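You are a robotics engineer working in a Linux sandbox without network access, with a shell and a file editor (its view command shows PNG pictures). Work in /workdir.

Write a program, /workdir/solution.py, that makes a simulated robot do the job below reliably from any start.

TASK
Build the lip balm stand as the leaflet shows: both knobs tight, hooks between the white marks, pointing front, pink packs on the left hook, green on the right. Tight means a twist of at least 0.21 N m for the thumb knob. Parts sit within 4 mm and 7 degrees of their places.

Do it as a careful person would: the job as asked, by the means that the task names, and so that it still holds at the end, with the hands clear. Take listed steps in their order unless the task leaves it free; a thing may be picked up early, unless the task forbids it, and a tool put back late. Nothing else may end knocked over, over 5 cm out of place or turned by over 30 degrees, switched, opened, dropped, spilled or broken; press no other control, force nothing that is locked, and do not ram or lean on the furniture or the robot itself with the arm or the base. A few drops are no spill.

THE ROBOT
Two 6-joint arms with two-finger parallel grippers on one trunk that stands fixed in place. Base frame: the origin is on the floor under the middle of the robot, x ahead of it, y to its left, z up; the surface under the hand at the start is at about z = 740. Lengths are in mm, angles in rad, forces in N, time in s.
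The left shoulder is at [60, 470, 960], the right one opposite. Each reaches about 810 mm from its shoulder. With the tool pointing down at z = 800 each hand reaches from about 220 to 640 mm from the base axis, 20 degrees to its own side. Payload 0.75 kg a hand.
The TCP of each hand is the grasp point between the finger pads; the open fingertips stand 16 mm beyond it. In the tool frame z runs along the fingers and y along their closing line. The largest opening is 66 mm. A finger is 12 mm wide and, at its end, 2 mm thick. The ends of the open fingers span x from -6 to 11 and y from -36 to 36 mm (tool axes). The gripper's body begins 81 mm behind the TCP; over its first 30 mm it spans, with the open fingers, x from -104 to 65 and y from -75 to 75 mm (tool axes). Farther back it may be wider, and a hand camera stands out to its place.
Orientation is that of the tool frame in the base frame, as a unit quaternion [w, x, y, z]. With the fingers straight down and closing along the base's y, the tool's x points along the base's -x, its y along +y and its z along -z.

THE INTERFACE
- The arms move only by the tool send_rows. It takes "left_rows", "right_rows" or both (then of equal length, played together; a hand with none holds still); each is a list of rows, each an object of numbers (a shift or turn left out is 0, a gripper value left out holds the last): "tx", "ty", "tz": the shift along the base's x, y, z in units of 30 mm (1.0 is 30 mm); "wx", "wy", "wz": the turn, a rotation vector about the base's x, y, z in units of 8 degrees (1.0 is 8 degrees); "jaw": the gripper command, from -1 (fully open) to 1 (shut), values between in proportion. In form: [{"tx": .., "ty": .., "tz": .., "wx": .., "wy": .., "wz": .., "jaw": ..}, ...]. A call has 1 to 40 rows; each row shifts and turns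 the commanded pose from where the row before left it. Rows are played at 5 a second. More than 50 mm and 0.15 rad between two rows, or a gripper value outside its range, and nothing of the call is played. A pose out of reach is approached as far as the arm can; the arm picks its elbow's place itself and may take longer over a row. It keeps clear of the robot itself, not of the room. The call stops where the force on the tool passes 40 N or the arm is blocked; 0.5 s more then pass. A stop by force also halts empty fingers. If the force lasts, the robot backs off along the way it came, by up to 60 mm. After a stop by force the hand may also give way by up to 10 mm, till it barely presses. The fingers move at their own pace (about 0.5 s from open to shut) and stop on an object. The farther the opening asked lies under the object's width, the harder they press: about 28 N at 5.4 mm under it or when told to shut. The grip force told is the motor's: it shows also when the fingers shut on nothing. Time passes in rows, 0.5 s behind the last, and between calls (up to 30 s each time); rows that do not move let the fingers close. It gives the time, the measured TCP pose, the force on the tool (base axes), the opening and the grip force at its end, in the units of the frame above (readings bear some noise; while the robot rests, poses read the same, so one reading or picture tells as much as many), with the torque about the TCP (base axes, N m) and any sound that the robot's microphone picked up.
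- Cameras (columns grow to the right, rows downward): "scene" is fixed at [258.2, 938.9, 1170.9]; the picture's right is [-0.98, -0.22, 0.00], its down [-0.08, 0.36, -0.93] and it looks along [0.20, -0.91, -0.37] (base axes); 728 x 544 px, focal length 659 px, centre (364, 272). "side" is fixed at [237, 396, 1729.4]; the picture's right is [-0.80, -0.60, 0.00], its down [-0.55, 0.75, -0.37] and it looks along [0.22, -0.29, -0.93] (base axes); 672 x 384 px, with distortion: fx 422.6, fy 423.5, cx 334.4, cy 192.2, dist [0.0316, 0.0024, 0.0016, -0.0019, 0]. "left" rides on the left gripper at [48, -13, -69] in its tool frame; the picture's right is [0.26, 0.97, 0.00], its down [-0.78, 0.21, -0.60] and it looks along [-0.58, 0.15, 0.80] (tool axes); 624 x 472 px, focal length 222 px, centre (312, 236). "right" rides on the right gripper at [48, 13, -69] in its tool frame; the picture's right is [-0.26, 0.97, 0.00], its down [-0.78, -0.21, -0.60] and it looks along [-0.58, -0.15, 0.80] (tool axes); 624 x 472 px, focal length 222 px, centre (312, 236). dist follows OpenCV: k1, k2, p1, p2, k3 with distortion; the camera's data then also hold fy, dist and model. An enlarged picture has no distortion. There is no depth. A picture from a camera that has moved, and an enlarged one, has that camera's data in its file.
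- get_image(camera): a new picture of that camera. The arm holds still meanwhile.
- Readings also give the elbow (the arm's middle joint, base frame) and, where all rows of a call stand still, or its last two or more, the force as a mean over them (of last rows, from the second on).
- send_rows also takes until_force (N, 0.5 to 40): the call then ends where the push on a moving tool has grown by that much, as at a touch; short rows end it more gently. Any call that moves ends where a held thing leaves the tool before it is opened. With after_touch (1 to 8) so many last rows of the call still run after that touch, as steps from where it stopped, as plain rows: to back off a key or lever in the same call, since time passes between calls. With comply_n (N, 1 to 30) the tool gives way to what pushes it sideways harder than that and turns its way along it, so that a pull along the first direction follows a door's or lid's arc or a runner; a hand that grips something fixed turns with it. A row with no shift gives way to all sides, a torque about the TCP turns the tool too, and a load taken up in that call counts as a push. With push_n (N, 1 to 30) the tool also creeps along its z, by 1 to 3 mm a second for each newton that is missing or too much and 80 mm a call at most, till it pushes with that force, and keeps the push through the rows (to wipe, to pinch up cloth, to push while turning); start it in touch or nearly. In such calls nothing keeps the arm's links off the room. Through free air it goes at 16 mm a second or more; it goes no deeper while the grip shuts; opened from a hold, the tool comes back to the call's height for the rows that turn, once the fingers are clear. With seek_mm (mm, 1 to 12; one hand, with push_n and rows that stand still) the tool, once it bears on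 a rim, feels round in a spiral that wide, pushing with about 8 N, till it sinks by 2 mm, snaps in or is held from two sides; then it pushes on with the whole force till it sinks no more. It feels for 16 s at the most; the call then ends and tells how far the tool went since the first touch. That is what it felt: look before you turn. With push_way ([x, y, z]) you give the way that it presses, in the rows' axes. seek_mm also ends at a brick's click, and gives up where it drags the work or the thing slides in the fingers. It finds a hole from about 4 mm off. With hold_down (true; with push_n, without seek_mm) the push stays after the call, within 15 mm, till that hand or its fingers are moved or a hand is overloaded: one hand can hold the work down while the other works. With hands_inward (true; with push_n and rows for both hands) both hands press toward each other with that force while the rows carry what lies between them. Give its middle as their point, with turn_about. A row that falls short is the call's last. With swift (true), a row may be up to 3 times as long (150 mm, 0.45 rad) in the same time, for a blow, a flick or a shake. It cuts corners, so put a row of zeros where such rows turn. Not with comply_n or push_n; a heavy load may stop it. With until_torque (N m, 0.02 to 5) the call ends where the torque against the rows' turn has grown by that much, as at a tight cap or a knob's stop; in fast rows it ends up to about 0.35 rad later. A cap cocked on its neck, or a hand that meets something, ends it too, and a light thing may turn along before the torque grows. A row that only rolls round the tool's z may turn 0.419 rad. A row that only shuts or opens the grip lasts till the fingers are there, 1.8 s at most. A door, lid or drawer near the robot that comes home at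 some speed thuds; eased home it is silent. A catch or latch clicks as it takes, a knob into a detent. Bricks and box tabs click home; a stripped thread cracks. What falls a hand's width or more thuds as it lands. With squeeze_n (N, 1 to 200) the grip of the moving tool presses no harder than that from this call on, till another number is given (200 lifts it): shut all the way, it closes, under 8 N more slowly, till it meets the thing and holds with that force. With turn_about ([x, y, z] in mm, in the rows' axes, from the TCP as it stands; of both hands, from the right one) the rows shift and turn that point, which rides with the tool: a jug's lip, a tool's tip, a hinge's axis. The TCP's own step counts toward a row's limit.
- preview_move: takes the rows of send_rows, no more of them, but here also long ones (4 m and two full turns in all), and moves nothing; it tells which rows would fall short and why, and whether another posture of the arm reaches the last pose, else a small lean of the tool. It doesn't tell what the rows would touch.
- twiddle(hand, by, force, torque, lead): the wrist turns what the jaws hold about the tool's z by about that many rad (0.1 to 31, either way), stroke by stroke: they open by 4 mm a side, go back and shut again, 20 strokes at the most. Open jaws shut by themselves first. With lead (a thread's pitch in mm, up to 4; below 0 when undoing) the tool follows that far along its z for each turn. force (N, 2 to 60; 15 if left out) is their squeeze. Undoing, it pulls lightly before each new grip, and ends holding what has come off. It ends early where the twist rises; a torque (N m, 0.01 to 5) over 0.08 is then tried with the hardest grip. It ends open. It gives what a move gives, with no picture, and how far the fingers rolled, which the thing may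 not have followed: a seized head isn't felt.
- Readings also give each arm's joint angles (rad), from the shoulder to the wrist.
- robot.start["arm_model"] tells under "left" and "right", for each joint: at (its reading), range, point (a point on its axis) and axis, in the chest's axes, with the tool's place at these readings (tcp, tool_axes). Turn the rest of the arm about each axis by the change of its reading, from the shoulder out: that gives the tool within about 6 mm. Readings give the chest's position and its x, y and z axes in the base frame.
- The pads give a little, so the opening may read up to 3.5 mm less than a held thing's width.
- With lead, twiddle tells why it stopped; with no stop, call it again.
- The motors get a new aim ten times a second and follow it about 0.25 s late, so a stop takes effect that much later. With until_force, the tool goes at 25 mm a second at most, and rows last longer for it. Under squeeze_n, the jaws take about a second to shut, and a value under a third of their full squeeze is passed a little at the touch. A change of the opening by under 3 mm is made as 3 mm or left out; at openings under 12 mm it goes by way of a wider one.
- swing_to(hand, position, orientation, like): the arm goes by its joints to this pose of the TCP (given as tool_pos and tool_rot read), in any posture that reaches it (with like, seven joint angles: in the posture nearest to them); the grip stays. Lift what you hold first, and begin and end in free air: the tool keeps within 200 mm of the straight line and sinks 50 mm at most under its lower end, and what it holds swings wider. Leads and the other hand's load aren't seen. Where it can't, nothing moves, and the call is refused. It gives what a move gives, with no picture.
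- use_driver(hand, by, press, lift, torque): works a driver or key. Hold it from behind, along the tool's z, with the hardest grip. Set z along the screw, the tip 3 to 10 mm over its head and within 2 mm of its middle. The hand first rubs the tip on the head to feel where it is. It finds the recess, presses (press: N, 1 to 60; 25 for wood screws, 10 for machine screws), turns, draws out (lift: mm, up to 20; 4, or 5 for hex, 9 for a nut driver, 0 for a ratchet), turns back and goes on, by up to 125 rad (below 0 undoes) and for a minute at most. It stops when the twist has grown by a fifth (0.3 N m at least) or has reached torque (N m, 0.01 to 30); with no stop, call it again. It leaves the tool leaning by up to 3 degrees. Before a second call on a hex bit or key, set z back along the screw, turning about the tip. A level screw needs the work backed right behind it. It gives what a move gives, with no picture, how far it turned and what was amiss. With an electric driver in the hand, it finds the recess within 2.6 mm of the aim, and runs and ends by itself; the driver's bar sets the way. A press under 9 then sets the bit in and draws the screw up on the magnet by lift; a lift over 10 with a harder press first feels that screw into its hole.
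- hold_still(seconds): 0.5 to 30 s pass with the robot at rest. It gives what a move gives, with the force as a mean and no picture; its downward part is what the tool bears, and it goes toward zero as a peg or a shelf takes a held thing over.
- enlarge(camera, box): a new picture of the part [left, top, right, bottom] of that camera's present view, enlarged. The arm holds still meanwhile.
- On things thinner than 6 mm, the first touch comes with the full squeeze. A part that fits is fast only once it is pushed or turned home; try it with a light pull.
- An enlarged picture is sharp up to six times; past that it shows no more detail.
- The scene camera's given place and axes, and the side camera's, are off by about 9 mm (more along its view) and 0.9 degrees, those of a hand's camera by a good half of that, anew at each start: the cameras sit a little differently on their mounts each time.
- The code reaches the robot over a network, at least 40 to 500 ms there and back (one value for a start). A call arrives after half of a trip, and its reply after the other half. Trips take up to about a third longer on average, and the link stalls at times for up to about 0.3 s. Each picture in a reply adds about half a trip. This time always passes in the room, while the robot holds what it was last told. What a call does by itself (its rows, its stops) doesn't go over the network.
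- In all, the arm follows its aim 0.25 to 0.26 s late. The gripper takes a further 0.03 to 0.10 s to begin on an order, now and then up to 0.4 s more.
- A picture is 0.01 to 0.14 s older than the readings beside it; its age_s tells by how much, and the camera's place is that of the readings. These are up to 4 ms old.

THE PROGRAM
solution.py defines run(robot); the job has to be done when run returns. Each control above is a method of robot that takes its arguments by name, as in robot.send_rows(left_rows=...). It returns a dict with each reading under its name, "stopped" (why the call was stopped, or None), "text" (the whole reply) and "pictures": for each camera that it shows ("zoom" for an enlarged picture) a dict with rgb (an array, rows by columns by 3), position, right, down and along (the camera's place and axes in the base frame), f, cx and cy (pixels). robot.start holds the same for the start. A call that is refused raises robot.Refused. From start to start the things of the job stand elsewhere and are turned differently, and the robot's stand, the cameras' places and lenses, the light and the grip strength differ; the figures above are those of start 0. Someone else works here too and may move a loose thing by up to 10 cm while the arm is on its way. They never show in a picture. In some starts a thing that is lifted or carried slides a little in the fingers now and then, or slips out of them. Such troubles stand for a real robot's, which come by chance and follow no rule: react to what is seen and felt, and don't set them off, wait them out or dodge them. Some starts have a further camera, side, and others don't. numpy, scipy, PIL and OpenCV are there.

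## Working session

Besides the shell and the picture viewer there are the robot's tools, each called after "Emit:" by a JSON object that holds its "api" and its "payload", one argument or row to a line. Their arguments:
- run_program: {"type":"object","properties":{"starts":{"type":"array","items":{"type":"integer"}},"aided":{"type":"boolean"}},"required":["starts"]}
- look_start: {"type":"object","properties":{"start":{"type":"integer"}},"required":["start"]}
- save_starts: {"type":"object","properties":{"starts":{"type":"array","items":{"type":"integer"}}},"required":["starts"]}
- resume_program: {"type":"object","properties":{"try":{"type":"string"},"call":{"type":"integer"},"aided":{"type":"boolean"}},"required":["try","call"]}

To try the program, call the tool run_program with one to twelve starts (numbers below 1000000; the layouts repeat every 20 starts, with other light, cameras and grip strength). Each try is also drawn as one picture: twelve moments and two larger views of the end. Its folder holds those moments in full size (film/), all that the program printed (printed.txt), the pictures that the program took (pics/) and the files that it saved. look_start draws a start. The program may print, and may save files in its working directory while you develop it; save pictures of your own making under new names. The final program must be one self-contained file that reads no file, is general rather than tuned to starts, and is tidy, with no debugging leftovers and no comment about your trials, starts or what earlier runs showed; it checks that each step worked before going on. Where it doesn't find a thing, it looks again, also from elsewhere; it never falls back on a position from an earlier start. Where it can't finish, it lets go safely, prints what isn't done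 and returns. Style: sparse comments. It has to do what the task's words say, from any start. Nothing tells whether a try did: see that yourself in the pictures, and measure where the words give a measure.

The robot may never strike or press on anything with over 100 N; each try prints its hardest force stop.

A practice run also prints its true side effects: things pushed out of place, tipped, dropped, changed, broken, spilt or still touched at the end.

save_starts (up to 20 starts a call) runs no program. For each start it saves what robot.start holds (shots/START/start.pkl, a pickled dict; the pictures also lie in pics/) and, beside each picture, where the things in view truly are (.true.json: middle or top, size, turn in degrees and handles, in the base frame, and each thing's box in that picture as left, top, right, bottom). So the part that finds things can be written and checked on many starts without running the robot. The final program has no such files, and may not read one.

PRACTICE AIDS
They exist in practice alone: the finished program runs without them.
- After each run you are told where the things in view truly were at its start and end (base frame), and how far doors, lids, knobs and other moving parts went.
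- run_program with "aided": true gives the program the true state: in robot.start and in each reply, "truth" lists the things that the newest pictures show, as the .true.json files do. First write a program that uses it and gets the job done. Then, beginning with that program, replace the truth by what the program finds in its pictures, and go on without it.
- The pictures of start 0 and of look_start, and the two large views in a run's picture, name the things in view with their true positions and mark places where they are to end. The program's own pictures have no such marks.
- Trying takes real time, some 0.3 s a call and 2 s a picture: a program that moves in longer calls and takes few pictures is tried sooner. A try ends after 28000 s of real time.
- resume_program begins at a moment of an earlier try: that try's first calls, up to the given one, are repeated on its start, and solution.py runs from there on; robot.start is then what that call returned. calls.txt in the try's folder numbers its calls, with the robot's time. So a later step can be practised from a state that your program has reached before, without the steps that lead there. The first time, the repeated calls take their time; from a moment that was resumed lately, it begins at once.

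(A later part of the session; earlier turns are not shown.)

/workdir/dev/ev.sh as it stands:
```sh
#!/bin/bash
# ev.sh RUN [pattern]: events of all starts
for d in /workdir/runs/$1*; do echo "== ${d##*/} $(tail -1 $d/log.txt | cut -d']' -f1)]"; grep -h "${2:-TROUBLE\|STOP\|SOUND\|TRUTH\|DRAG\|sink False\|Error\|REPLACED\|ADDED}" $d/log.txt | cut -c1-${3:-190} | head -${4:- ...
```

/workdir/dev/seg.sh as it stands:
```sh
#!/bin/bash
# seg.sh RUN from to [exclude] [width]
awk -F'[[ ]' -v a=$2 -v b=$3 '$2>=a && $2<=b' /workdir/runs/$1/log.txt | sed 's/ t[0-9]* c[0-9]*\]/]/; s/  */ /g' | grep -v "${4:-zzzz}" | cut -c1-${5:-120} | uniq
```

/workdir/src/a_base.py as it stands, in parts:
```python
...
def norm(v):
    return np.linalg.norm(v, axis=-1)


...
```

Emit:
{"api": "run_program", "payload": {
  "starts": [55,56,57,58,59,60,61,62,63,64,68,69],
  "aided": true
}}

```text
start 55: the program ran to its end; ended at 1350 s after 977 calls; force stops 0; side effects: none; picture: runs/046_start55/film.png
truly, at the start (base frame, mm): stand foot middle [478.0, 185.0, 764.0], turned 16.0 degrees; square post middle [482.0, 323.0, 748.0], turned -85.0 degrees; square post middle [456.0, 380.0, 748.0], turned -97.0 degrees; cross bar middle [299.0, 173.0, 750.0], turned -100.0 degrees; display hook middle [578.0, -44.0, 787.0], turned -75.0 degrees; lip balm pack middle [386.0, -95.0, 801.0], turned -75.0 degrees; lip balm pack middle [471.0, -160.0, 801.0], turned -75.0 degrees; display hook middle [600.0, -125.0, 787.0], turned -75.0 degrees; lip balm pack middle [408.0, -176.0, 801.0], turned -75.0 degrees; lip balm pack middle [449.0, -78.0, 801.0], turned -75.0 degrees; thumb knob middle [282.0, 322.0, 750.0], turned 91.0 degrees; thumb knob middle [285.0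, 377.0, 750.0], turned 107.0 degrees; parts block middle [515.0, -104.0, 768.0], turned -75.0 degrees; lotion pump middle [348.0, 484.0, 815.0], turned 0.0 degrees; lotion pump middle [423.0, 484.0, 815.0], turned 0.0 degrees; lotion pump middle [498.0, 484.0, 815.0], turned 0.0 degrees
truly, at the end (base frame, mm): stand foot middle [478.0, 185.0, 764.0], turned 16.0 degrees; square post middle [563.0, 240.0, 864.0], turned -75.0 degrees; square post middle [375.0, 186.0, 864.0], turned -76.0 degrees; cross bar middle [470.0, 214.0, 952.0], turned -164.0 degrees; display hook middle [521.0, 184.0, 953.0], turned 16.0 degrees; lip balm pack middle [438.0, 175.0, 905.0], turned 16.0 degrees; lip balm pack middle [446.0, 146.0, 905.0], turned 16.0 degrees; display hook middle [442.0, 161.0, 953.0], turned 16.0 degrees; lip balm pack middle [526.0, 169.0, 905.0], turned 15.0 degrees; lip balm pack middle [517.0, 198.0, 904.0], turned 15.0 degrees; thumb knob middle [376.0, 186.0, 972.0], turned -150.0 degrees; thumb knob middle [563.0, 240.0, 972.0], turned -157.0 degrees; lotion pump middle [348.0, 484.0, 815.0], turned 0.0 degrees; lotion pump middle [423.0, 484.0, 815.0], turned 0.0 degrees; lotion pump middle [498.0, 484.0, 815.0], turned 0.0 degrees; pump rack middle [423.0, 490.0, 785.0], turned -90.0 degrees
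Trying again: the thumb knob isn't where it should be
The stand is built.

start 56: the program ran to its end; ended at 1663 s after 1076 calls; force stops 0; side effects: none; picture: runs/046_start56/film.png
truly, at the start (base frame, mm): stand foot middle [479.0, 141.0, 764.0], turned -174.0 degrees; square post middle [481.0, 269.0, 748.0], turned -96.0 degrees; square post middle [485.0, 316.0, 748.0], turned -88.0 degrees; cross bar middle [291.0, 116.0, 750.0], turned 94.0 degrees; display hook middle [593.0, -87.0, 787.0], turned -69.0 degrees; lip balm pack middle [408.0, -160.0, 801.0], turned -69.0 degrees; lip balm pack middle [499.0, -215.0, 801.0], turned -69.0 degrees; display hook middle [624.0, -165.0, 787.0], turned -69.0 degrees; lip balm pack middle [439.0, -238.0, 801.0], turned -69.0 degrees; lip balm pack middle [469.0, -136.0, 801.0], turned -69.0 degrees; thumb knob middle [332.0, 272.0, 750.0], turned 80.0 degrees; thumb knob middle [364.0, 363.0, 750.0], turned 74.0 degrees; lotion pump middle [348.0, 434.0, 815.0], turned 0.0 degrees; lotion pump middle [423.0, 434.0, 815.0], turned 0.0 degrees; parts block middle [537.0, -155.0, 768.0], turned -69.0 degrees; lotion pump middle [498.0, 434.0, 815.0], turned 0.0 degrees
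truly, at the end (base frame, mm): stand foot middle [479.0, 141.0, 764.0], turned -174.0 degrees; square post middle [579.0, 121.0, 864.0], turned -86.0 degrees; square post middle [384.0, 101.0, 864.0], turned -86.0 degrees; cross bar middle [481.0, 111.0, 952.0], turned -174.0 degrees; display hook middle [518.0, 158.0, 953.0], turned -174.0 degrees; lip balm pack middle [519.0, 145.0, 905.0], turned -175.0 degrees; lip balm pack middle [516.0, 173.0, 905.0], turned -174.0 degrees; display hook middle [434.0, 149.0, 953.0], turned -174.0 degrees; lip balm pack middle [436.0, 135.0, 905.0], turned -174.0 degrees; lip balm pack middle [433.0, 164.0, 905.0], turned -174.0 degrees; thumb knob middle [384.0, 101.0, 972.0], turned -11.0 degrees; thumb knob middle [579.0, 121.0, 972.0], turned -90.0 degrees; lotion pump middle [348.0, 434.0, 815.0], turned 0.0 degrees; lotion pump middle [423.0, 434.0, 815.0], turned 0.0 degrees; lotion pump middle [498.0, 434.0, 815.0], turned 0.0 degrees; pump rack middle [423.0, 440.0, 785.0], turned -90.0 degrees
The stand is built.

start 57: the program ran to its end; ended at 1548 s after 1037 calls; force stops 0; side effects: none; picture: runs/046_start57/film.png
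truly, at the start (base frame, mm): stand foot middle [490.0, 131.0, 764.0], turned 163.0 degrees; square post middle [506.0, 275.0, 748.0], turned -88.0 degrees; square post middle [538.0, 350.0, 748.0], turned -95.0 degrees; cross bar middle [299.0, 72.0, 750.0], turned 92.0 degrees; display hook middle [557.0, -60.0, 787.0], turned -73.0 degrees; lip balm pack middle [367.0, -118.0, 801.0], turned -73.0 degrees; lip balm pack middle [454.0, -179.0, 801.0], turned -73.0 degrees; display hook middle [582.0, -140.0, 787.0], turned -73.0 degrees; lip balm pack middle [392.0, -198.0, 801.0], turned -73.0 degrees; lip balm pack middle [429.0, -99.0, 801.0], turned -73.0 degrees; thumb knob middle [305.0, 237.0, 750.0], turned -115.0 degrees; thumb knob middle [379.0, 331.0, 750.0], turned 67.0 degrees; lotion pump middle [398.0, 434.0, 815.0], turned 0.0 degrees; lotion pump middle [473.0, 434.0, 815.0], turned 0.0 degrees; parts block middle [496.0, -122.0, 768.0], turned -73.0 degrees; lotion pump middle [548.0, 434.0, 815.0], turned 0.0 degrees
truly, at the end (base frame, mm): stand foot middle [498.0, 137.0, 764.0], turned 159.0 degrees; square post middle [579.0, 74.0, 864.0], turned -112.0 degrees; square post middle [395.0, 144.0, 864.0], turned 158.0 degrees; cross bar middle [487.0, 110.0, 952.0], turned -21.0 degrees; display hook middle [542.0, 135.0, 953.0], turned 159.0 degrees; lip balm pack middle [537.0, 121.0, 905.0], turned 159.0 degrees; lip balm pack middle [548.0, 150.0, 905.0], turned 159.0 degrees; display hook middle [462.0, 165.0, 953.0], turned 159.0 degrees; lip balm pack middle [457.0, 152.0, 905.0], turned 159.0 degrees; lip balm pack middle [468.0, 179.0, 905.0], turned 160.0 degrees; thumb knob middle [395.0, 144.0, 972.0], turned 141.0 degrees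; thumb knob middle [579.0, 74.0, 972.0], turned -123.0 degrees; lotion pump middle [398.0, 434.0, 815.0], turned 0.0 degrees; lotion pump middle [473.0, 434.0, 815.0], turned 0.0 degrees; lotion pump middle [548.0, 434.0, 815.0], turned 0.0 degrees; pump rack middle [473.0, 440.0, 785.0], turned -90.0 degrees
The stand is built.

start 58: the program ran to its end; ended at 1775 s after 1232 calls; force stops 0; side effects: none; picture: runs/046_start58/film.png
truly, at the start (base frame, mm): stand foot middle [549.0, 153.0, 764.0], turned -85.0 degrees; square post middle [501.0, 322.0, 748.0], turned -95.0 degrees; square post middle [518.0, 401.0, 748.0], turned -96.0 degrees; cross bar middle [383.0, 121.0, 750.0], turned 100.0 degrees; display hook middle [614.0, -56.0, 787.0], turned -95.0 degrees; lip balm pack middle [416.0, -39.0, 801.0], turned -95.0 degrees; lip balm pack middle [473.0, -128.0, 801.0], turned -95.0 degrees; display hook middle [607.0, -140.0, 787.0], turned -95.0 degrees; lip balm pack middle [408.0, -122.0, 801.0], turned -95.0 degrees; lip balm pack middle [481.0, -44.0, 801.0], turned -95.0 degrees; thumb knob middle [309.0, 301.0, 750.0], turned 117.0 degrees; thumb knob middle [305.0, 396.0, 750.0], turned 94.0 degrees; lotion pump middle [398.0, 484.0, 815.0], turned 0.0 degrees; lotion pump middle [473.0, 484.0, 815.0], turned 0.0 degrees; lotion pump middle [548.0, 484.0, 815.0], turned 0.0 degrees; pump rack middle [473.0, 490.0, 785.0], turned -90.0 degrees
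truly, at the end (base frame, mm): stand foot middle [549.0, 153.0, 764.0], turned -85.0 degrees; square post middle [570.0, 253.0, 864.0], turned -87.0 degrees; square post middle [588.0, 59.0, 864.0], turned -85.0 degrees; cross bar middle [579.0, 156.0, 952.0], turned 95.0 degrees; display hook middle [532.0, 194.0, 953.0], turned -85.0 degrees; lip balm pack middle [547.0, 195.0, 905.0], turned -84.0 degrees; lip balm pack middle [517.0, 193.0, 905.0], turned -85.0 degrees; display hook middle [540.0, 108.0, 953.0], turned -85.0 degrees; lip balm pack middle [554.0, 109.0, 905.0], turned -84.0 degrees; lip balm pack middle [525.0, 106.0, 905.0], turned -85.0 degrees; thumb knob middle [570.0, 253.0, 972.0], turned -85.0 degrees; thumb knob middle [588.0, 59.0, 972.0], turned -104.0 degrees; lotion pump middle [398.0, 484.0, 815.0], turned 0.0 degrees; lotion pump middle [473.0, 484.0, 815.0], turned 0.0 degrees; lotion pump middle [548.0, 484.0, 815.0], turned 0.0 degrees; pump rack middle [473.0, 490.0, 785.0], turned -90.0 degrees
The stand is built.

start 59: the program ran to its end; ended at 1893 s after 1096 calls; force stops 0; side effects: none; picture: runs/046_start59/film.png
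truly, at the start (base frame, mm): stand foot middle [479.0, 165.0, 764.0], turned -178.0 degrees; square post middle [485.0, 284.0, 748.0], turned -96.0 degrees; square post middle [481.0, 410.0, 748.0], turned -84.0 degrees; cross bar middle [272.0, 171.0, 750.0], turned -89.0 degrees; display hook middle [521.0, -64.0, 787.0], turned -79.0 degrees; lip balm pack middle [326.0, -102.0, 801.0], turned -79.0 degrees; lip balm pack middle [406.0, -172.0, 801.0], turned -79.0 degrees; display hook middle [537.0, -146.0, 787.0], turned -79.0 degrees; lip balm pack middle [342.0, -185.0, 801.0], turned -79.0 degrees; lip balm pack middle [390.0, -90.0, 801.0], turned -79.0 degrees; thumb knob middle [303.0, 343.0, 750.0], turned 94.0 degrees; thumb knob middle [267.0, 418.0, 750.0], turned -124.0 degrees; lotion pump middle [348.0, 484.0, 815.0], turned 0.0 degrees; lotion pump middle [423.0, 484.0, 815.0], turned 0.0 degrees; lotion pump middle [498.0, 484.0, 815.0], turned 0.0 degrees; pump rack middle [423.0, 490.0, 785.0], turned -90.0 degrees
truly, at the end (base frame, mm): stand foot middle [479.0, 165.0, 764.0], turned -178.0 degrees; square post middle [578.0, 138.0, 864.0], turned -90.0 degrees; square post middle [382.0, 132.0, 864.0], turned -178.0 degrees; cross bar middle [480.0, 135.0, 952.0], turned -178.0 degrees; display hook middle [435.0, 177.0, 953.0], turned -178.0 degrees; lip balm pack middle [521.0, 195.0, 905.0], turned -179.0 degrees; lip balm pack middle [521.0, 165.0, 905.0], turned -179.0 degrees; display hook middle [521.0, 179.0, 953.0], turned -178.0 degrees; lip balm pack middle [435.0, 192.0, 905.0], turned -178.0 degrees; lip balm pack middle [435.0, 162.0, 904.0], turned -178.0 degrees; thumb knob middle [382.0, 132.0, 972.0], turned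 -118.0 degrees; thumb knob middle [578.0, 138.0, 972.0], turned 45.0 degrees; lotion pump middle [348.0, 484.0, 815.0], turned 0.0 degrees; lotion pump middle [423.0, 484.0, 815.0], turned 0.0 degrees; lotion pump middle [498.0, 484.0, 815.0], turned 0.0 degrees; pump rack middle [423.0, 490.0, 785.0], turned -90.0 degrees
The stand is built.

start 60: the program ran to its end; ended at 1886 s after 1193 calls; force stops 0; side effects: none; picture: runs/046_start60/film.png
truly, at the start (base frame, mm): stand foot middle [512.0, 185.0, 764.0], turned 170.0 degrees; square post middle [547.0, 328.0, 748.0], turned -93.0 degrees; square post middle [543.0, 402.0, 748.0], turned -101.0 degrees; cross bar middle [342.0, 163.0, 750.0], turned -91.0 degrees; display hook middle [572.0, -56.0, 787.0], turned -83.0 degrees; lip balm pack middle [375.0, -80.0, 801.0], turned -83.0 degrees; lip balm pack middle [449.0, -155.0, 801.0], turned -83.0 degrees; display hook middle [582.0, -139.0, 787.0], turned -83.0 degrees; lip balm pack middle [385.0, -163.0, 801.0], turned -83.0 degrees; lip balm pack middle [439.0, -72.0, 801.0], turned -83.0 degrees; thumb knob middle [313.0, 332.0, 750.0], turned 64.0 degrees; thumb knob middle [355.0, 405.0, 750.0], turned 56.0 degrees; lotion pump middle [398.0, 484.0, 815.0], turned 0.0 degrees; lotion pump middle [473.0, 484.0, 815.0], turned 0.0 degrees; lotion pump middle [548.0, 484.0, 815.0], turned 0.0 degrees; pump rack middle [473.0, 490.0, 785.0], turned -90.0 degrees
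truly, at the end (base frame, mm): stand foot middle [470.0, 132.0, 764.0], turned -171.0 degrees; square post middle [572.0, 118.0, 864.0], turned -81.0 degrees; square post middle [378.0, 87.0, 864.0], turned -172.0 degrees; cross bar middle [474.0, 103.0, 952.0], turned -171.0 degrees; display hook middle [425.0, 139.0, 953.0], turned -171.0 degrees; lip balm pack middle [505.0, 166.0, 905.0], turned -171.0 degrees; lip balm pack middle [510.0, 138.0, 904.0], turned -171.0 degrees; display hook middle [507.0, 152.0, 953.0], turned -171.0 degrees; lip balm pack middle [428.0, 125.0, 904.0], turned -171.0 degrees; lip balm pack middle [423.0, 154.0, 905.0], turned -171.0 degrees; thumb knob middle [378.0, 88.0, 972.0], turned -168.0 degrees; thumb knob middle [572.0, 118.0, 972.0], turned -94.0 degrees; lotion pump middle [398.0, 484.0, 815.0], turned 0.0 degrees; lotion pump middle [473.0, 484.0, 815.0], turned 0.0 degrees; pump rack middle [473.0, 490.0, 785.0], turned -90.0 degrees; lotion pump middle [548.0, 484.0, 815.0], turned 0.0 degrees
The stand is built.

start 61: the program ran to its end; ended at 1499 s after 974 calls; force stops 0; side effects: none; picture: runs/046_start61/film.png
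truly, at the start (base frame, mm): stand foot middle [520.0, 158.0, 764.0], turned 9.0 degrees; square post middle [517.0, 313.0, 748.0], turned -86.0 degrees; square post middle [512.0, 410.0, 748.0], turned -80.0 degrees; cross bar middle [357.0, 138.0, 750.0], turned -89.0 degrees; display hook middle [528.0, -57.0, 787.0], turned -71.0 degrees; lip balm pack middle [340.0, -123.0, 801.0], turned -71.0 degrees; lip balm pack middle [430.0, -181.0, 801.0], turned -71.0 degrees; display hook middle [556.0, -137.0, 787.0], turned -71.0 degrees; lip balm pack middle [368.0, -203.0, 801.0], turned -71.0 degrees; lip balm pack middle [402.0, -102.0, 801.0], turned -71.0 degrees; thumb knob middle [332.0, 334.0, 750.0], turned 84.0 degrees; thumb knob middle [322.0, 393.0, 750.0], turned 113.0 degrees; parts block middle [469.0, -123.0, 768.0], turned -71.0 degrees; lotion pump middle [398.0, 484.0, 815.0], turned 0.0 degrees; lotion pump middle [473.0, 484.0, 815.0], turned 0.0 degrees
truly, at the end (base frame, mm): stand foot middle [521.0, 158.0, 764.0], turned 9.0 degrees; square post middle [419.0, 172.0, 864.0], turned -82.0 degrees; square post middle [613.0, 203.0, 864.0], turned -82.0 degrees; cross bar middle [515.0, 188.0, 952.0], turned -171.0 degrees; display hook middle [480.0, 138.0, 953.0], turned 9.0 degrees; lip balm pack middle [478.0, 153.0, 905.0], turned 9.0 degrees; lip balm pack middle [483.0, 122.0, 906.0], turned 9.0 degrees; display hook middle [565.0, 152.0, 953.0], turned 9.0 degrees; lip balm pack middle [567.0, 137.0, 905.0], turned 9.0 degrees; lip balm pack middle [562.0, 166.0, 905.0], turned 9.0 degrees; thumb knob middle [419.0, 172.0, 972.0], turned 61.0 degrees; thumb knob middle [613.0, 203.0, 972.0], turned -47.0 degrees; lotion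 pump middle [398.0, 484.0, 815.0], turned 0.0 degrees; lotion pump middle [473.0, 484.0, 815.0], turned 0.0 degrees; lotion pump middle [548.0, 484.0, 815.0], turned 0.0 degrees; pump rack middle [473.0, 490.0, 785.0], turned -90.0 degrees
Trying again: the post had to be drawn into the open first
The stand is built.

start 62: the program ran to its end; ended at 2014 s after 1534 calls; force stops 0; side effects: none; picture: runs/046_start62/film.png
truly, at the start (base frame, mm): stand foot middle [543.0, 202.0, 764.0], turned -96.0 degrees; square post middle [525.0, 368.0, 748.0], turned -92.0 degrees; square post middle [518.0, 431.0, 748.0], turned -100.0 degrees; cross bar middle [375.0, 187.0, 750.0], turned 62.0 degrees; display hook middle [552.0, -26.0, 787.0], turned -98.0 degrees; lip balm pack middle [355.0, 2.0, 801.0], turned -98.0 degrees; lip balm pack middle [407.0, -90.0, 801.0], turned -98.0 degrees; display hook middle [540.0, -109.0, 787.0], turned -98.0 degrees; lip balm pack middle [343.0, -81.0, 801.0], turned -98.0 degrees; lip balm pack middle [419.0, -7.0, 801.0], turned -98.0 degrees; thumb knob middle [307.0, 337.0, 750.0], turned -135.0 degrees; thumb knob middle [372.0, 366.0, 750.0], turned 81.0 degrees; lotion pump middle [398.0, 534.0, 815.0], turned 0.0 degrees; parts block middle [470.0, -57.0, 768.0], turned -98.0 degrees; lotion pump middle [473.0, 534.0, 815.0], turned 0.0 degrees; lotion pump middle [548.0, 534.0, 815.0], turned 0.0 degrees
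truly, at the end (base frame, mm): stand foot middle [541.0, 201.0, 764.0], turned -98.0 degrees; square post middle [558.0, 100.0, 864.0], turned -99.0 degrees; square post middle [584.0, 294.0, 864.0], turned 171.0 degrees; cross bar middle [571.0, 197.0, 952.0], turned 82.0 degrees; display hook middle [522.0, 160.0, 953.0], turned -98.0 degrees; lip balm pack middle [549.0, 243.0, 904.0], turned -97.0 degrees; lip balm pack middle [520.0, 247.0, 905.0], turned -97.0 degrees; display hook middle [534.0, 245.0, 953.0], turned -98.0 degrees; lip balm pack middle [538.0, 158.0, 904.0], turned -97.0 degrees; lip balm pack middle [507.0, 163.0, 905.0], turned -98.0 degrees; thumb knob middle [584.0, 294.0, 972.0], turned 69.0 degrees; thumb knob middle [558.0, 100.0, 972.0], turned 144.0 degrees; lotion pump middle [398.0, 534.0, 815.0], turned 0.0 degrees; lotion pump middle [473.0, 534.0, 815.0], turned 0.0 degrees; teal t-shirt middle [475.0, -429.0, 763.0], its own corners (two of the hem, then the upper outer ends) [[398.0, -478.0, 742.0], [484.0, -509.0, 755.0], [557.0, -492.0, 751.0], [407.0, -346.0, 741.0]], the middle of its top edge [586.0, -423.0, 754.0], 24% lying open; lotion pump middle [548.0, 534.0, 815.0], turned 0.0 degrees
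Trying again: the thumb knob wasn't caught
The stand is built.

start 63: the program ran to its end; ended at 1338 s after 924 calls; force stops 0; side effects: none; picture: runs/046_start63/film.png
truly, at the start (base frame, mm): stand foot middle [468.0, 99.0, 764.0], turned -86.0 degrees; square post middle [470.0, 267.0, 748.0], turned -87.0 degrees; square post middle [431.0, 354.0, 748.0], turned -77.0 degrees; cross bar middle [295.0, 93.0, 750.0], turned -72.0 degrees; display hook middle [543.0, -118.0, 787.0], turned -89.0 degrees; lip balm pack middle [344.0, -122.0, 801.0], turned -89.0 degrees; lip balm pack middle [410.0, -204.0, 801.0], turned -89.0 degrees; display hook middle [544.0, -202.0, 787.0], turned -89.0 degrees; lip balm pack middle [345.0, -206.0, 801.0], turned -89.0 degrees; lip balm pack middle [409.0, -120.0, 801.0], turned -89.0 degrees; thumb knob middle [317.0, 244.0, 750.0], turned -8.0 degrees; thumb knob middle [269.0, 395.0, 750.0], turned 10.0 degrees; lotion pump middle [348.0, 434.0, 815.0], turned 0.0 degrees; lotion pump middle [423.0, 434.0, 815.0], turned 0.0 degrees; lotion pump middle [498.0, 434.0, 815.0], turned 0.0 degrees; pump rack middle [423.0, 440.0, 785.0], turned -90.0 degrees
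truly, at the end (base frame, mm): stand foot middle [466.0, 99.0, 764.0], turned -87.0 degrees; square post middle [501.0, 2.0, 864.0], turned -179.0 degrees; square post middle [490.0, 198.0, 864.0], turned -88.0 degrees; cross bar middle [495.0, 100.0, 952.0], turned 93.0 degrees; display hook middle [455.0, 55.0, 953.0], turned -87.0 degrees; lip balm pack middle [463.0, 140.0, 904.0], turned -87.0 degrees; lip balm pack middle [435.0, 138.0, 905.0], turned -87.0 degrees; display hook middle [450.0, 139.0, 953.0], turned -87.0 degrees; lip balm pack middle [468.0, 56.0, 904.0], turned -87.0 degrees; lip balm pack middle [439.0, 55.0, 905.0], turned -87.0 degrees; thumb knob middle [490.0, 198.0, 972.0], turned -31.0 degrees; thumb knob middle [500.0, 2.0, 972.0], turned -135.0 degrees; lotion pump middle [348.0, 434.0, 815.0], turned 0.0 degrees; lotion pump middle [423.0, 434.0, 815.0], turned 0.0 degrees; lotion pump middle [498.0, 434.0, 815.0], turned 0.0 degrees; pump rack middle [423.0, 440.0, 785.0], turned -90.0 degrees
The stand is built.

start 64: the program ran to its end; ended at 1559 s after 1078 calls; force stops 0; side effects: none; picture: runs/046_start64/film.png
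truly, at the start (base frame, mm): stand foot middle [510.0, 170.0, 764.0], turned 95.0 degrees; square post middle [520.0, 315.0, 748.0], turned -90.0 degrees; square post middle [491.0, 412.0, 748.0], turned -88.0 degrees; cross bar middle [323.0, 33.0, 750.0], turned -100.0 degrees; display hook middle [634.0, -105.0, 787.0], turned -112.0 degrees; lip balm pack middle [449.0, -32.0, 801.0], turned -112.0 degrees; lip balm pack middle [478.0, -134.0, 801.0], turned -112.0 degrees; display hook middle [603.0, -183.0, 787.0], turned -112.0 degrees; lip balm pack middle [418.0, -110.0, 801.0], turned -112.0 degrees; lip balm pack middle [510.0, -56.0, 801.0], turned -112.0 degrees; thumb knob middle [315.0, 268.0, 750.0], turned 70.0 degrees; thumb knob middle [325.0, 346.0, 750.0], turned 85.0 degrees; lotion pump middle [398.0, 484.0, 815.0], turned 0.0 degrees; parts block middle [547.0, -116.0, 768.0], turned -112.0 degrees; lotion pump middle [473.0, 484.0, 815.0], turned 0.0 degrees; lotion pump middle [548.0, 484.0, 815.0], turned 0.0 degrees
truly, at the end (base frame, mm): stand foot middle [460.0, 177.0, 764.0], turned 119.0 degrees; square post middle [482.0, 76.0, 864.0], turned -151.0 degrees; square post middle [385.0, 247.0, 864.0], turned -62.0 degrees; cross bar middle [434.0, 163.0, 952.0], turned -61.0 degrees; display hook middle [451.0, 220.0, 953.0], turned 119.0 degrees; lip balm pack middle [505.0, 155.0, 905.0], turned 119.0 degrees; lip balm pack middle [480.0, 141.0, 904.0], turned 119.0 degrees; display hook middle [492.0, 148.0, 953.0], turned 119.0 degrees; lip balm pack middle [438.0, 213.0, 904.0], turned 120.0 degrees; lip balm pack middle [464.0, 227.0, 905.0], turned 120.0 degrees; thumb knob middle [386.0, 248.0, 972.0], turned 157.0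 degrees; thumb knob middle [482.0, 76.0, 972.0], turned -10.0 degrees; lotion pump middle [398.0, 484.0, 815.0], turned 0.0 degrees; lotion pump middle [473.0, 484.0, 815.0], turned 0.0 degrees; lotion pump middle [548.0, 484.0, 815.0], turned 0.0 degrees; pump rack middle [473.0, 490.0, 785.0], turned -90.0 degrees
Trying again: the post had to be drawn into the open first
The stand is built.

start 68: the program ran to its end; ended at 1695 s after 1064 calls; force stops 0; side effects: none; picture: runs/046_start68/film.png
truly, at the start (base frame, mm): stand foot middle [514.0, 196.0, 764.0], turned 179.0 degrees; square post middle [506.0, 311.0, 748.0], turned -92.0 degrees; square post middle [516.0, 403.0, 748.0], turned -79.0 degrees; cross bar middle [323.0, 126.0, 750.0], turned -71.0 degrees; display hook middle [522.0, -37.0, 787.0], turned -87.0 degrees; lip balm pack middle [323.0, -47.0, 801.0], turned -87.0 degrees; lip balm pack middle [393.0, -128.0, 801.0], turned -87.0 degrees; display hook middle [526.0, -121.0, 787.0], turned -87.0 degrees; lip balm pack middle [328.0, -131.0, 801.0], turned -87.0 degrees; lip balm pack middle [388.0, -44.0, 801.0], turned -87.0 degrees; thumb knob middle [324.0, 324.0, 750.0], turned 59.0 degrees; thumb knob middle [320.0, 399.0, 750.0], turned 76.0 degrees; parts block middle [447.0, -83.0, 768.0], turned -87.0 degrees; lotion pump middle [398.0, 484.0, 815.0], turned 0.0 degrees; lotion pump middle [473.0, 484.0, 815.0], turned 0.0 degrees; lotion pump middle [548.0, 484.0, 815.0], turned 0.0 degrees
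truly, at the end (base frame, mm): stand foot middle [520.0, 204.0, 764.0], turned 174.0 degrees; square post middle [419.0, 184.0, 864.0], turned 173.0 degrees; square post middle [615.0, 164.0, 864.0], turned -96.0 degrees; cross bar middle [517.0, 174.0, 952.0], turned -6.0 degrees; display hook middle [564.0, 212.0, 953.0], turned 174.0 degrees; lip balm pack middle [566.0, 228.0, 905.0], turned 174.0 degrees; lip balm pack middle [563.0, 199.0, 905.0], turned 174.0 degrees; display hook middle [479.0, 221.0, 953.0], turned 174.0 degrees; lip balm pack middle [481.0, 237.0, 905.0], turned 173.0 degrees; lip balm pack middle [478.0, 206.0, 905.0], turned 173.0 degrees; thumb knob middle [419.0, 184.0, 972.0], turned 157.0 degrees; thumb knob middle [615.0, 164.0, 972.0], turned -20.0 degrees; lotion pump middle [398.0, 484.0, 815.0], turned 0.0 degrees; lotion pump middle [473.0, 484.0, 815.0], turned 0.0 degrees; lotion pump middle [548.0, 484.0, 815.0], turned 0.0 degrees; pump rack middle [473.0, 490.0, 785.0], turned -90.0 degrees
Trying again: the hook isn't where it should be
The stand is built.

start 69: the program ran to its end; ended at 1384 s after 882 calls; force stops 0; side effects: none; picture: runs/046_start69/film.png
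truly, at the start (base frame, mm): stand foot middle [479.0, 202.0, 764.0], turned 123.0 degrees; square post middle [525.0, 377.0, 748.0], turned -90.0 degrees; square post middle [488.0, 416.0, 748.0], turned -92.0 degrees; cross bar middle [296.0, 205.0, 750.0], turned 84.0 degrees; display hook middle [508.0, -20.0, 787.0], turned -85.0 degrees; lip balm pack middle [310.0, -35.0, 801.0], turned -85.0 degrees; lip balm pack middle [381.0, -114.0, 801.0], turned -85.0 degrees; display hook middle [515.0, -103.0, 787.0], turned -85.0 degrees; lip balm pack middle [317.0, -119.0, 801.0], turned -85.0 degrees; lip balm pack middle [375.0, -30.0, 801.0], turned -85.0 degrees; thumb knob middle [318.0, 379.0, 750.0], turned 107.0 degrees; thumb knob middle [310.0, 469.0, 750.0], turned 10.0 degrees; parts block middle [435.0, -67.0, 768.0], turned -85.0 degrees; lotion pump middle [473.0, 534.0, 815.0], turned 0.0 degrees; lotion pump middle [398.0, 534.0, 815.0], turned 0.0 degrees; lotion pump middle [548.0, 534.0, 815.0], turned 0.0 degrees
truly, at the end (base frame, mm): stand foot middle [479.0, 202.0, 764.0], turned 123.0 degrees; square post middle [507.0, 104.0, 864.0], turned -148.0 degrees; square post middle [401.0, 269.0, 864.0], turned -59.0 degrees; cross bar middle [455.0, 187.0, 952.0], turned 123.0 degrees; display hook middle [467.0, 246.0, 953.0], turned 123.0 degrees; lip balm pack middle [527.0, 184.0, 905.0], turned 123.0 degrees; lip balm pack middle [502.0, 168.0, 904.0], turned 123.0 degrees; display hook middle [513.0, 175.0, 953.0], turned 123.0 degrees; lip balm pack middle [481.0, 255.0, 905.0], turned 126.0 degrees; lip balm pack middle [455.0, 238.0, 904.0], turned 123.0 degrees; thumb knob middle [402.0, 269.0, 972.0], turned 48.0 degrees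; thumb knob middle [508.0, 104.0, 972.0], turned 180.0 degrees; lotion pump middle [398.0, 534.0, 815.0], turned 0.0 degrees; lotion pump middle [473.0, 534.0, 815.0], turned 0.0 degrees; teal t-shirt middle [475.0, -429.0, 763.0], its own corners (two of the hem, then the upper outer ends) [[398.0, -478.0, 742.0], [484.0, -509.0, 755.0], [557.0, -492.0, 751.0], [407.0, -346.0, 741.0]], the middle of its top edge [586.0, -423.0, 754.0], 24% lying open; lotion pump middle [548.0, 534.0, 815.0], turned 0.0 degrees
Trying again: the post has shifted
Trying again: the post had to be drawn into the open first
The stand is built.
```

```bash
cd /workdir; cat > dev/score.py <<'E'
"""score.py RUN: worst deviations of the true end state from the nominal places"""
import sys,glob,re,numpy as np
NOM=dict(post=[[98,30,124],[-98,30,124]],bar=[[0,30,212]],knob=[[98,30,232],[-98,30,232]],hook=[[42,-13.5,213],[-42,-13.5,213]],pack=[[x,y,165] for x in(42,-42) for y in(2,-28)])
for d in sorted(glob.glob(f'/workdir/runs/{sys.argv[1]}*')):
    l=[x for x in open(d+'/log.txt') if 'SCORE' in x]
    if not l: print(d[-7:],'no score'); continue
    out=[]
    for part in l[-1].split('SCORE ')[1].split(' | '):
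        n=part.split()[0]; f=re.findall(r'\[(.*?)\]y(-?\d+)t(-?\d+)',part)
        P=np.array([[float(v) for v in a.split()] for a,_,_ in f]); sym=dict(post=90,bar=180,knob=1).get(n,360)
        e=max(np.linalg.norm(P-q,axis=1).min() for q in NOM[n]); y=max(abs((int(b)+sym/2)%sym-sym/2) for _,b,_ in f); t=max(int(c) for *_,c in f)
        out.append(f'{n} {e:.1f}'+(f' y{y:.0f}' if n!='knob' else '')+f' t{t}')
    print(d.split('_')[-1],' | '.join(out))
E
python3 dev/score.py 046; dev/ev.sh 046 "TROUBLE\|STOP\|SOUND\|CORRECT\|Error\|sink False" 150 6
```

```text
start55 post 1.3 y2 t0 | bar 0.3 y0 t0 | knob 1.3 t0 | hook 1.1 y0 t2 | pack 1.4 y1 t1
start56 post 0.7 y2 t0 | bar 1.1 y0 t0 | knob 0.7 t0 | hook 2.1 y0 t2 | pack 2.5 y1 t2
start57 post 0.8 y1 t0 | bar 1.1 y0 t0 | knob 0.8 t0 | hook 1.6 y0 t2 | pack 2.1 y1 t1
start58 post 1.2 y2 t0 | bar 0.4 y0 t0 | knob 1.2 t0 | hook 2.1 y0 t2 | pack 2.7 y1 t2
start59 post 0.4 y2 t0 | bar 0.0 y0 t0 | knob 0.4 t0 | hook 1.6 y0 t2 | pack 2.4 y1 t1
start60 post 0.6 y1 t0 | bar 0.9 y0 t0 | knob 0.9 t0 | hook 2.4 y0 t2 | pack 2.5 y0 t2
start61 post 0.6 y1 t0 | bar 1.3 y0 t0 | knob 0.6 t0 | hook 1.6 y0 t2 | pack 2.2 y0 t1
start62 post 0.9 y1 t0 | bar 0.4 y0 t0 | knob 0.9 t0 | hook 1.3 y0 t2 | pack 1.7 y1 t1
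start63 post 1.0 y2 t0 | bar 1.1 y0 t0 | knob 1.3 t0 | hook 1.4 y0 t2 | pack 3.2 y0 t1
start64 post 1.7 y1 t0 | bar 0.6 y0 t0 | knob 1.0 t0 | hook 1.2 y0 t2 | pack 2.4 y1 t2
start68 post 0.7 y1 t0 | bar 0.2 y0 t0 | knob 0.7 t0 | hook 1.3 y0 t2 | pack 2.0 y1 t1
start69 post 1.3 y2 t0 | bar 1.8 y0 t0 | knob 1.9 t0 | hook 1.5 y0 t2 | pack 3.1 y3 t1
== 046_start55 [977 t1349 c116]
[391 t509 c60] TROUBLE the thumb knob isn't where it should be | survey < grasp < fetch < mount < advance
== 046_start56 [1076 t1662 c139]
== 046_start57 [1037 t1547 c131]
== 046_start58 [1232 t1775 c121]
== 046_start59 [1096 t1892 c140]
== 046_start60 [1193 t1886 c148]
[279 t464 c63]  sink False [-1.3 0.9 5.3 | -0.2 -0.6 -0.4]
== 046_start61 [974 t1499 c123]
[84 t128 c29] TROUBLE the post had to be drawn into the open first | grasp < fetch < mount < advance
== 046_start62 [1534 t2013 c149]
[220 t351 c49]  sink False [-2.5 -0.7 5.0 | -0.0 -0.1 -0.1]
[925 t1148 c81] TROUBLE the thumb knob wasn't caught | grasp < fetch < mount < advance
== 046_start63 [924 t1338 c118]
== 046_start64 [1078 t1559 c130]
[129 t191 c39] TROUBLE the post had to be drawn into the open first | grasp < fetch < mount < advance
== 046_start68 [1064 t1695 c138]
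[717 t1102 c84] TROUBLE the hook isn't where it should be | survey < insert < set_hook < mount < advance
== 046_start69 [882 t1384 c126]
[89 t139 c35] TROUBLE the post has shifted | grasp < fetch < mount < advance
[143 t225 c44] TROUBLE the post had to be drawn into the open first | grasp < fetch < mount < advance
```

```bash
cd /workdir; cat > tmp/st.py <<'E'
import sys,glob,re,numpy as np
np.set_printoptions(precision=1,suppress=True,linewidth=200)
NOM=dict(bar=[[0,30,212]],hook=[[-42,-13.5,213],[42,-13.5,213]],pack=[[x,y,165] for y in(2,-28) for x in(-42,42)])
R=[]
for d in sorted(sum((glob.glob(f'/workdir/runs/{a}*') for a in sys.argv[1:]),[])):
    l=[x for x in open(d+'/log.txt') if 'SCORE' in x]
    if not l: continue
    row=[]
    for part in l[-1].split('SCORE ')[1].split(' | '):
        n=part.split()[0]; f=re.findall(r'\[(.*?)\]y(-?\d+)t(-?\d+)',part)
        if n not in NOM: continue
        P=np.array([[float(v) for v in a.split()] for a,_,_ in f])
        row+=[P[np.linalg.norm(P-q,axis=1).argmin()]-q for q in NOM[n]]
    R.append(row)
R=np.array(R)
for k,n in enumerate('bar hookL hookR rearL rearR frontL frontR'.split()): print(n,R[:,k].mean(0),R[:,k].std(0),np.abs(R[:,k]).max(0),'| rel hook',(R[:,k]-R[:,1+(k+1)%2]).mean(0),(R[:,k]-R[:,1+(k+1)%2]).std(0))
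E
python3 tmp/st.py 043 046
```

```text
bar [ 0.2 -0.4  0. ] [0.7 0.8 0. ] [1.6 2.9 0. ] | rel hook [-0.6 -0.6  0. ] [0.8 0.5 0.2]
hookL [ 0.3 -0.  -0. ] [1.1 0.8 0.2] [2.3 2.5 1. ] | rel hook [0. 0. 0.] [0. 0. 0.]
hookR [ 0.7  0.2 -0. ] [0.9 0.8 0.2] [2.  2.6 1. ] | rel hook [0. 0. 0.] [0. 0. 0.]
rearL [ 0.3 -1.2 -0.5] [1.1 1.1 0.5] [2.  3.9 1. ] | rel hook [-0.  -1.2 -0.5] [0.4 0.9 0.5]
rearR [ 0.6 -0.9 -0.6] [0.9 1.4 0.5] [2.3 5.1 1. ] | rel hook [-0.1 -1.1 -0.5] [0.4 1.  0.5]
frontL [ 0.2 -0.9  0. ] [1.2 1.1 0.2] [2.3 4.  1. ] | rel hook [-0.1 -0.8  0.1] [0.4 0.8 0.3]
frontR [ 0.6 -0.7  0. ] [0.8 0.9 0.2] [2.7 3.1 1. ] | rel hook [-0.1 -0.9  0.1] [0.5 0.8 0.3]
```

View /workdir/runs/046_start63/film.png

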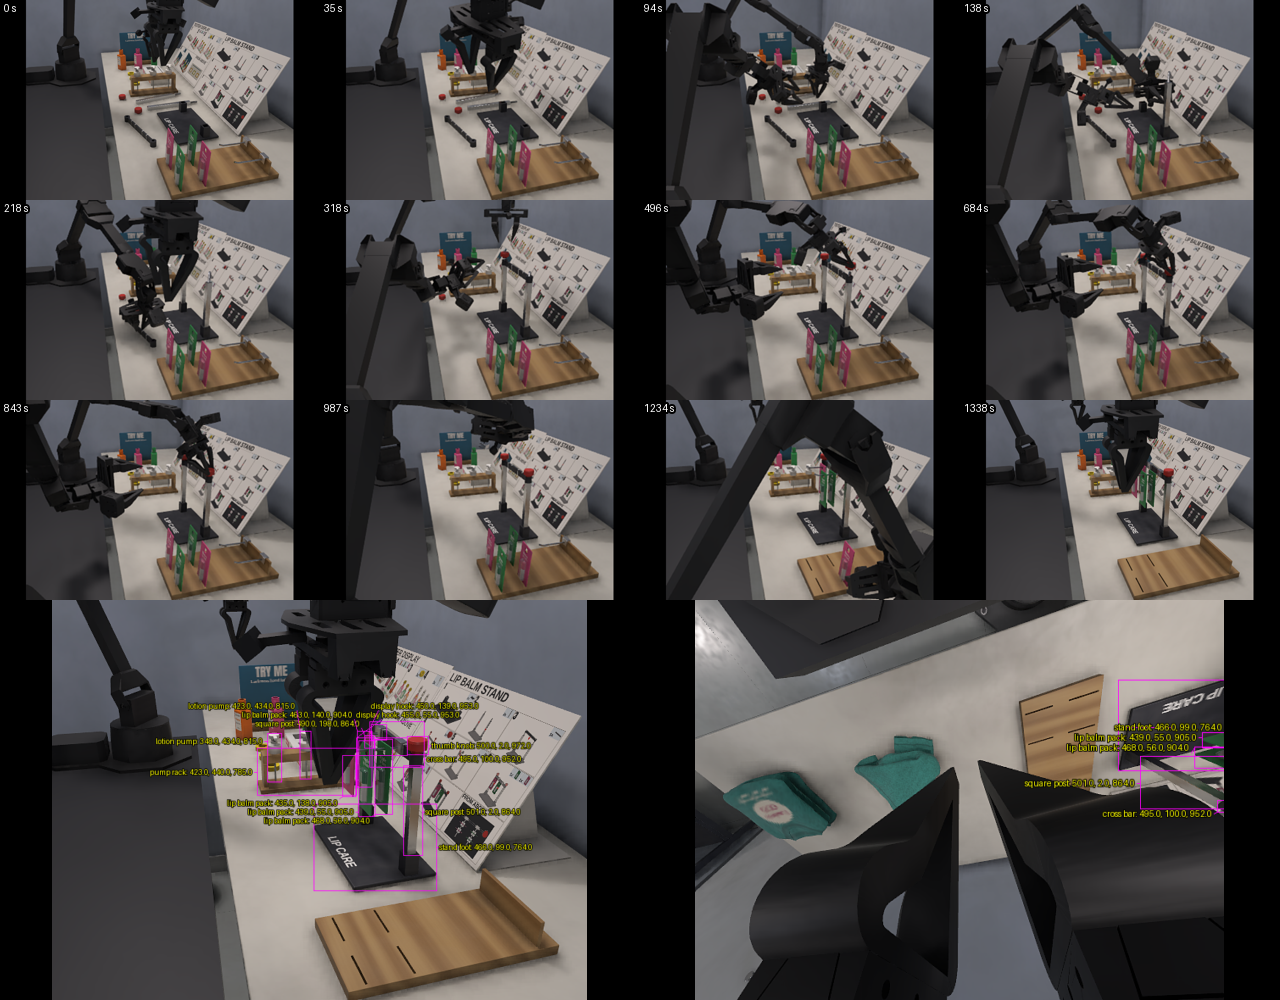

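```bash
cd /workdir; dev/seg.sh 046_start68 706 760 "zzz" 130 | grep -v "settle" | head -48; echo; dev/seg.sh 046_start62 915 945 "zzz" 130 | head -24; grep -h "left -\?[0-9]" runs/046_start62/log.txt | awk '{printf "%s ",$5}'
```

```text
[706] travel right [ 293. 109. 1069.] err [-0.6 -2.6 0.7 | 0.0 0.0 -0.1]
[707] pic153 right x5.0 bar q0.71 n238 z1.9 d[-0.4 -1.4 -1.1 | -0.1 -0.1 0.1]
[707] pic153 right x5.0 hook q0.67 n226 z2.0 d[-0.1 -0.3 0.6 | -0.6 -0.2 0.0]
[707] survey hook sigma [0.3 0.2 0.2 | 0.2 0.4 0.2] abs[3.8 1.2 0.6] rel[-0.6 -0.7 0.1]
[709] pic154 scene x6.0 bar q0.80 n218 z2.5 d[0.0 -0.4 -1.3 | 0.2 -0.1 0.2]
[709] pic154 scene x6.0 hook q0.75 n240 z2.5 d[-0.4 -0.5 0.6 | -0.1 -0.1 -0.1]
[709] survey hook sigma [0.2 0.2 0.1 | 0.2 0.2 0.1] abs[4.3 0.8 0.2] rel[ 0.1 -0.9 -0.2]
[712] sink True [-0.5 0.7 -0.8 | -0.8 0.2 -0.6]
[713] pic155 right x5.0 bar q0.69 n209 z3.0 d[-1.7 0.6 1.4 | -0.3 0.0 0.4]
[713] pic155 right x5.0 hook q0.31 n142 z2.7 d[-1.9 1.8 1.0 | -1.2 -1.8 1.9]
[713] pic155 right x5.0 hook q0.33 n114 z2.3 d[-0.9 -11.2 -4.3 | 6.9 6.3 -12.3]
[713] pic155 right x5.0 hook q0.34 n100 z2.5 d[-2.4 -12.9 -4.5 | 4.4 4.4 -16.1]
[713] NOTSEEN hook pic 155
[714] pic156 scene x6.0 bar q0.75 n82 z4.7 d[2.0 0.3 -1.1 | -0.0 -0.1 -0.1]
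[714] pic156 scene x6.0 hook q0.26 n209 z2.0 d[0.4 -1.7 1.1 | 0.6 0.0 -0.5]
[714] pic156 scene x6.0 hook q0.47 n157 z2.7 d[0.2 -17.0 6.4 | -17.1 8.0 17.9]
[714] pic156 scene x6.0 hook q0.47 n127 z1.9 d[1.6 -13.6 8.0 | -16.8 6.4 12.7]
[714] NOTSEEN hook pic 156
[715] pic157 left x1.3 bar q0.68 n50 z1.4 d[0.4 0.1 0.2 | -0.0 0.1 0.0]
[715] pic157 left x1.3 hook q0.46 n99 z2.7 d[-0.6 -0.1 2.6 | -1.0 0.1 -0.3]
[715] pic157 left x1.3 hook q0.56 n82 z3.6 d[-2.2 -3.6 20.1 | -25.0 -7.8 -4.1]
[715] pic157 left x1.3 hook q0.52 n75 z2.7 d[-0.8 -13.1 33.5 | -10.9 -4.9 0.1]
[715] NOTSEEN hook pic 157
[716] travel right [ 362. 108. 1112.] err [0.3 3.1 -1.0 | 0.4 -0.1 0.4]
[717] pic158 right x3.7 bar q0.60 n182 z1.6 d[-1.2 0.9 1.2 | -0.1 -0.2 0.0]
[717] pic158 right x3.7 hook q0.31 n142 z2.9 d[3.6 -0.6 -1.8 | 1.4 -0.1 3.1]
[717] pic158 right x3.7 hook q0.32 n153 z1.5 d[7.5 -3.8 -6.5 | 1.2 0.9 -1.0]
[717] pic158 right x3.7 hook q0.37 n122 z5.1 d[6.6 3.3 -9.3 | 12.8 12.3 13.3]
[717] NOTSEEN hook pic 158
[717] TROUBLE the hook isn't where it should be | survey < insert < set_hook < mount < advance
[719] pic159 right x3.9 hook q0.33 n236 z3.5 d[-7.9 14.7 4.5 | -2.9 2.5 -9.1]
[719] pic159 right x3.9 hook q0.43 n165 z2.6 d[-4.8 22.7 13.0 | -8.2 1.4 -9.6]
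[719] pic159 right x3.9 hook q0.57 n93 z2.8 d[-0.8 45.4 10.0 | -5.3 2.9 -7.9]
[719] NOTSEEN hook pic 159
[720] pic160 scene x6.0 hook q0.42 n194 z3.8 d[-15.9 -15.4 -10.2 | -9.7 3.0 8.0]
[720] pic160 scene x6.0 hook q0.42 n202 z2.9 d[-2.8 2.1 -4.5 | 17.9 -3.2 -16.8]
[720] pic160 scene x6.0 hook q0.35 n210 z3.3 d[20.3 34.0 8.8 | -14.1 5.5 6.2]
[720] NOTSEEN hook pic 160
[721] pic161 left x1.7 hook q0.61 n124 z2.7 d[-1.3 -6.4 16.0 | -20.5 -4.0 -3.7]
[722] travel right [ 401. 137. 1055.] err [0.8 -2.5 -1.7 | -0.5 0.2 -0.2]
[723] pic162 right x4.6 hook q0.23 n265 z2.3 d[2.7 3.7 1.7 | 1.9 0.7 -3.3]
[723] pic162 right x4.6 hook q0.59 n268 z3.1 d[7.1 -2.9 3.5 | 8.5 6.4 -17.4]
[724] travel right [ 519. -11. 1027.] err [-1.0 0.7 -1.1 | -0.1 -0.3 0.3]
[725] pic163 right x6.0 hook q0.49 n243 z3.1 d[6.1 -4.3 -4.0 | 1.7 -1.4 -0.9]
[725] pic163 right x6.0 hook q0.58 n240 z2.6 d[6.2 -5.3 -1.3 | 2.9 -0.6 -3.1]
[725] pic163 right x6.0 hook q0.53 n236 z1.3 d[15.9 -7.8 3.4 | 1.7 11.2 3.0]
[725] survey hook sigma [1.3 1.6 2.2 | 1.0 0.6 0.8] abs[ 3.5 -0.9 0. ]
[725] INHAND True

[916] settle left [0.1 0.2 0.6 | -0.1 -0.1 0.0]
[917] pic194 left x2.8 knob q0.71 n224 z0.5 d[-0.1 -0.1 0.2 | 0.0 -0.0 0.0]
[917] survey knob sigma [0.2 0.4 0.3 | 0.2 0.2 2.1] abs[-6.8 3.5 0.4]
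[921] settle left [-2.0 1.4 -0.3 | 0.2 0.4 0.1]
[923] settle left [0.7 -0.9 3.0 | -0.4 -0.3 -0.0]
[925] settle left [2.7 -1.4 2.9 | -0.3 -0.6 0.1]
[925] TROUBLE the thumb knob wasn't caught | grasp < fetch < mount < advance
[926] grip left 53.9 -> 54.1
[927] PLACE right knob 2.5
[927] plan knob 2.5 left at[ 0. -3. 11.] z[ 0. 0.5 -0.9] y[-1. 0. 0.]
[928] travel left [373. 395. 799.] err [-2.3 -0.7 -1.5 | 1.0 1.3 0.1]
[929] pic195 left x3.3 knob q0.74 n222 z1.3 d[0.8 0.7 1.1 | 0.0 0.0 0.0]
[929] survey knob sigma [0.2 0.4 0.4 | 0.1 0.2 2.1] abs[-6.5 2.3 0.4]
[933] settle left [-0.6 -0.4 0.3 | -0.0 0.0 -0.2]
[934] pic196 left x2.8 knob q0.76 n225 z0.6 d[0.5 0.0 0.2 | -0.0 0.3 -0.1]
[934] survey knob sigma [0.2 0.4 0.3 | 0.1 0.2 2.1] abs[-6. 2. 0.4]
[936] settle left [0.3 0.3 -0.1 | -0.0 0.1 0.1]
[938] settle left [-0.6 -0.4 -0.6 | 0.1 0.1 -0.1]
[939] grip left 0 -> 30.6
[941] pic197 left x2.9 knob q0.77 n233 z0.4 d[-0.0 -0.0 0.0 | 0.8 -0.1 -0.4]
[941] survey knob sigma [0.2 0.6 0.4 | 0.8 0.8 1.4] abs[-7.4 1.5 -0.3]
[941] plan knob 0.6 left at[-0. -2. 10.] z[-0. 0.5 -0.9] y[-1. -0. 0.]
[942] travel left [ 552. 104. 1029.] err [-0.7 -2.8 -1.5 | 0.1 0.9 -0.6]
[943] pic198 left x1.9 bar q0.69 n288 z2.6 d[1.6 -1.1 -2.0 | 0.1 0.4 -0.2]
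left left left left left left left left left left 15.4 left left left left 10.1 left left left left 5.0 left left 1.7 left left 0.8 left left 0.3 left left -0.6 left left -1.5 left left -2.9 left left -3.2 left left -4.6 left left -5.4 left left -5.1 left left -5.3 left left -7.1 left left -7.6 left left -7.9 left left -8.5 left left -10.3 -8.6 left left -8.7 left left -10.2 left left -10.2 left left -10.3 left left -9.6 left left -11.5 left left -12.0 left left -12.2 left left -14.5 left left -14.4 left left -14.3 left left -13.7 left left -17.1 left left -17.6 left left -17.8 -16.9 left left -17.6 left left -17.1 left left left 35.9 left left left left 31.9 left left left left 28.1 left left left left 23.6 left left left left 19.9 left left left left 14.2 left left left left 9.5 left left left left 5.1 left left 2.2 left left 2.3 left left 1.3 left left -0.1 left left -2.9 left left -3.3 left left -3.6 left left -4.2 left left -5.7 left left -2.8 left left left left left left left left left left left left 
```

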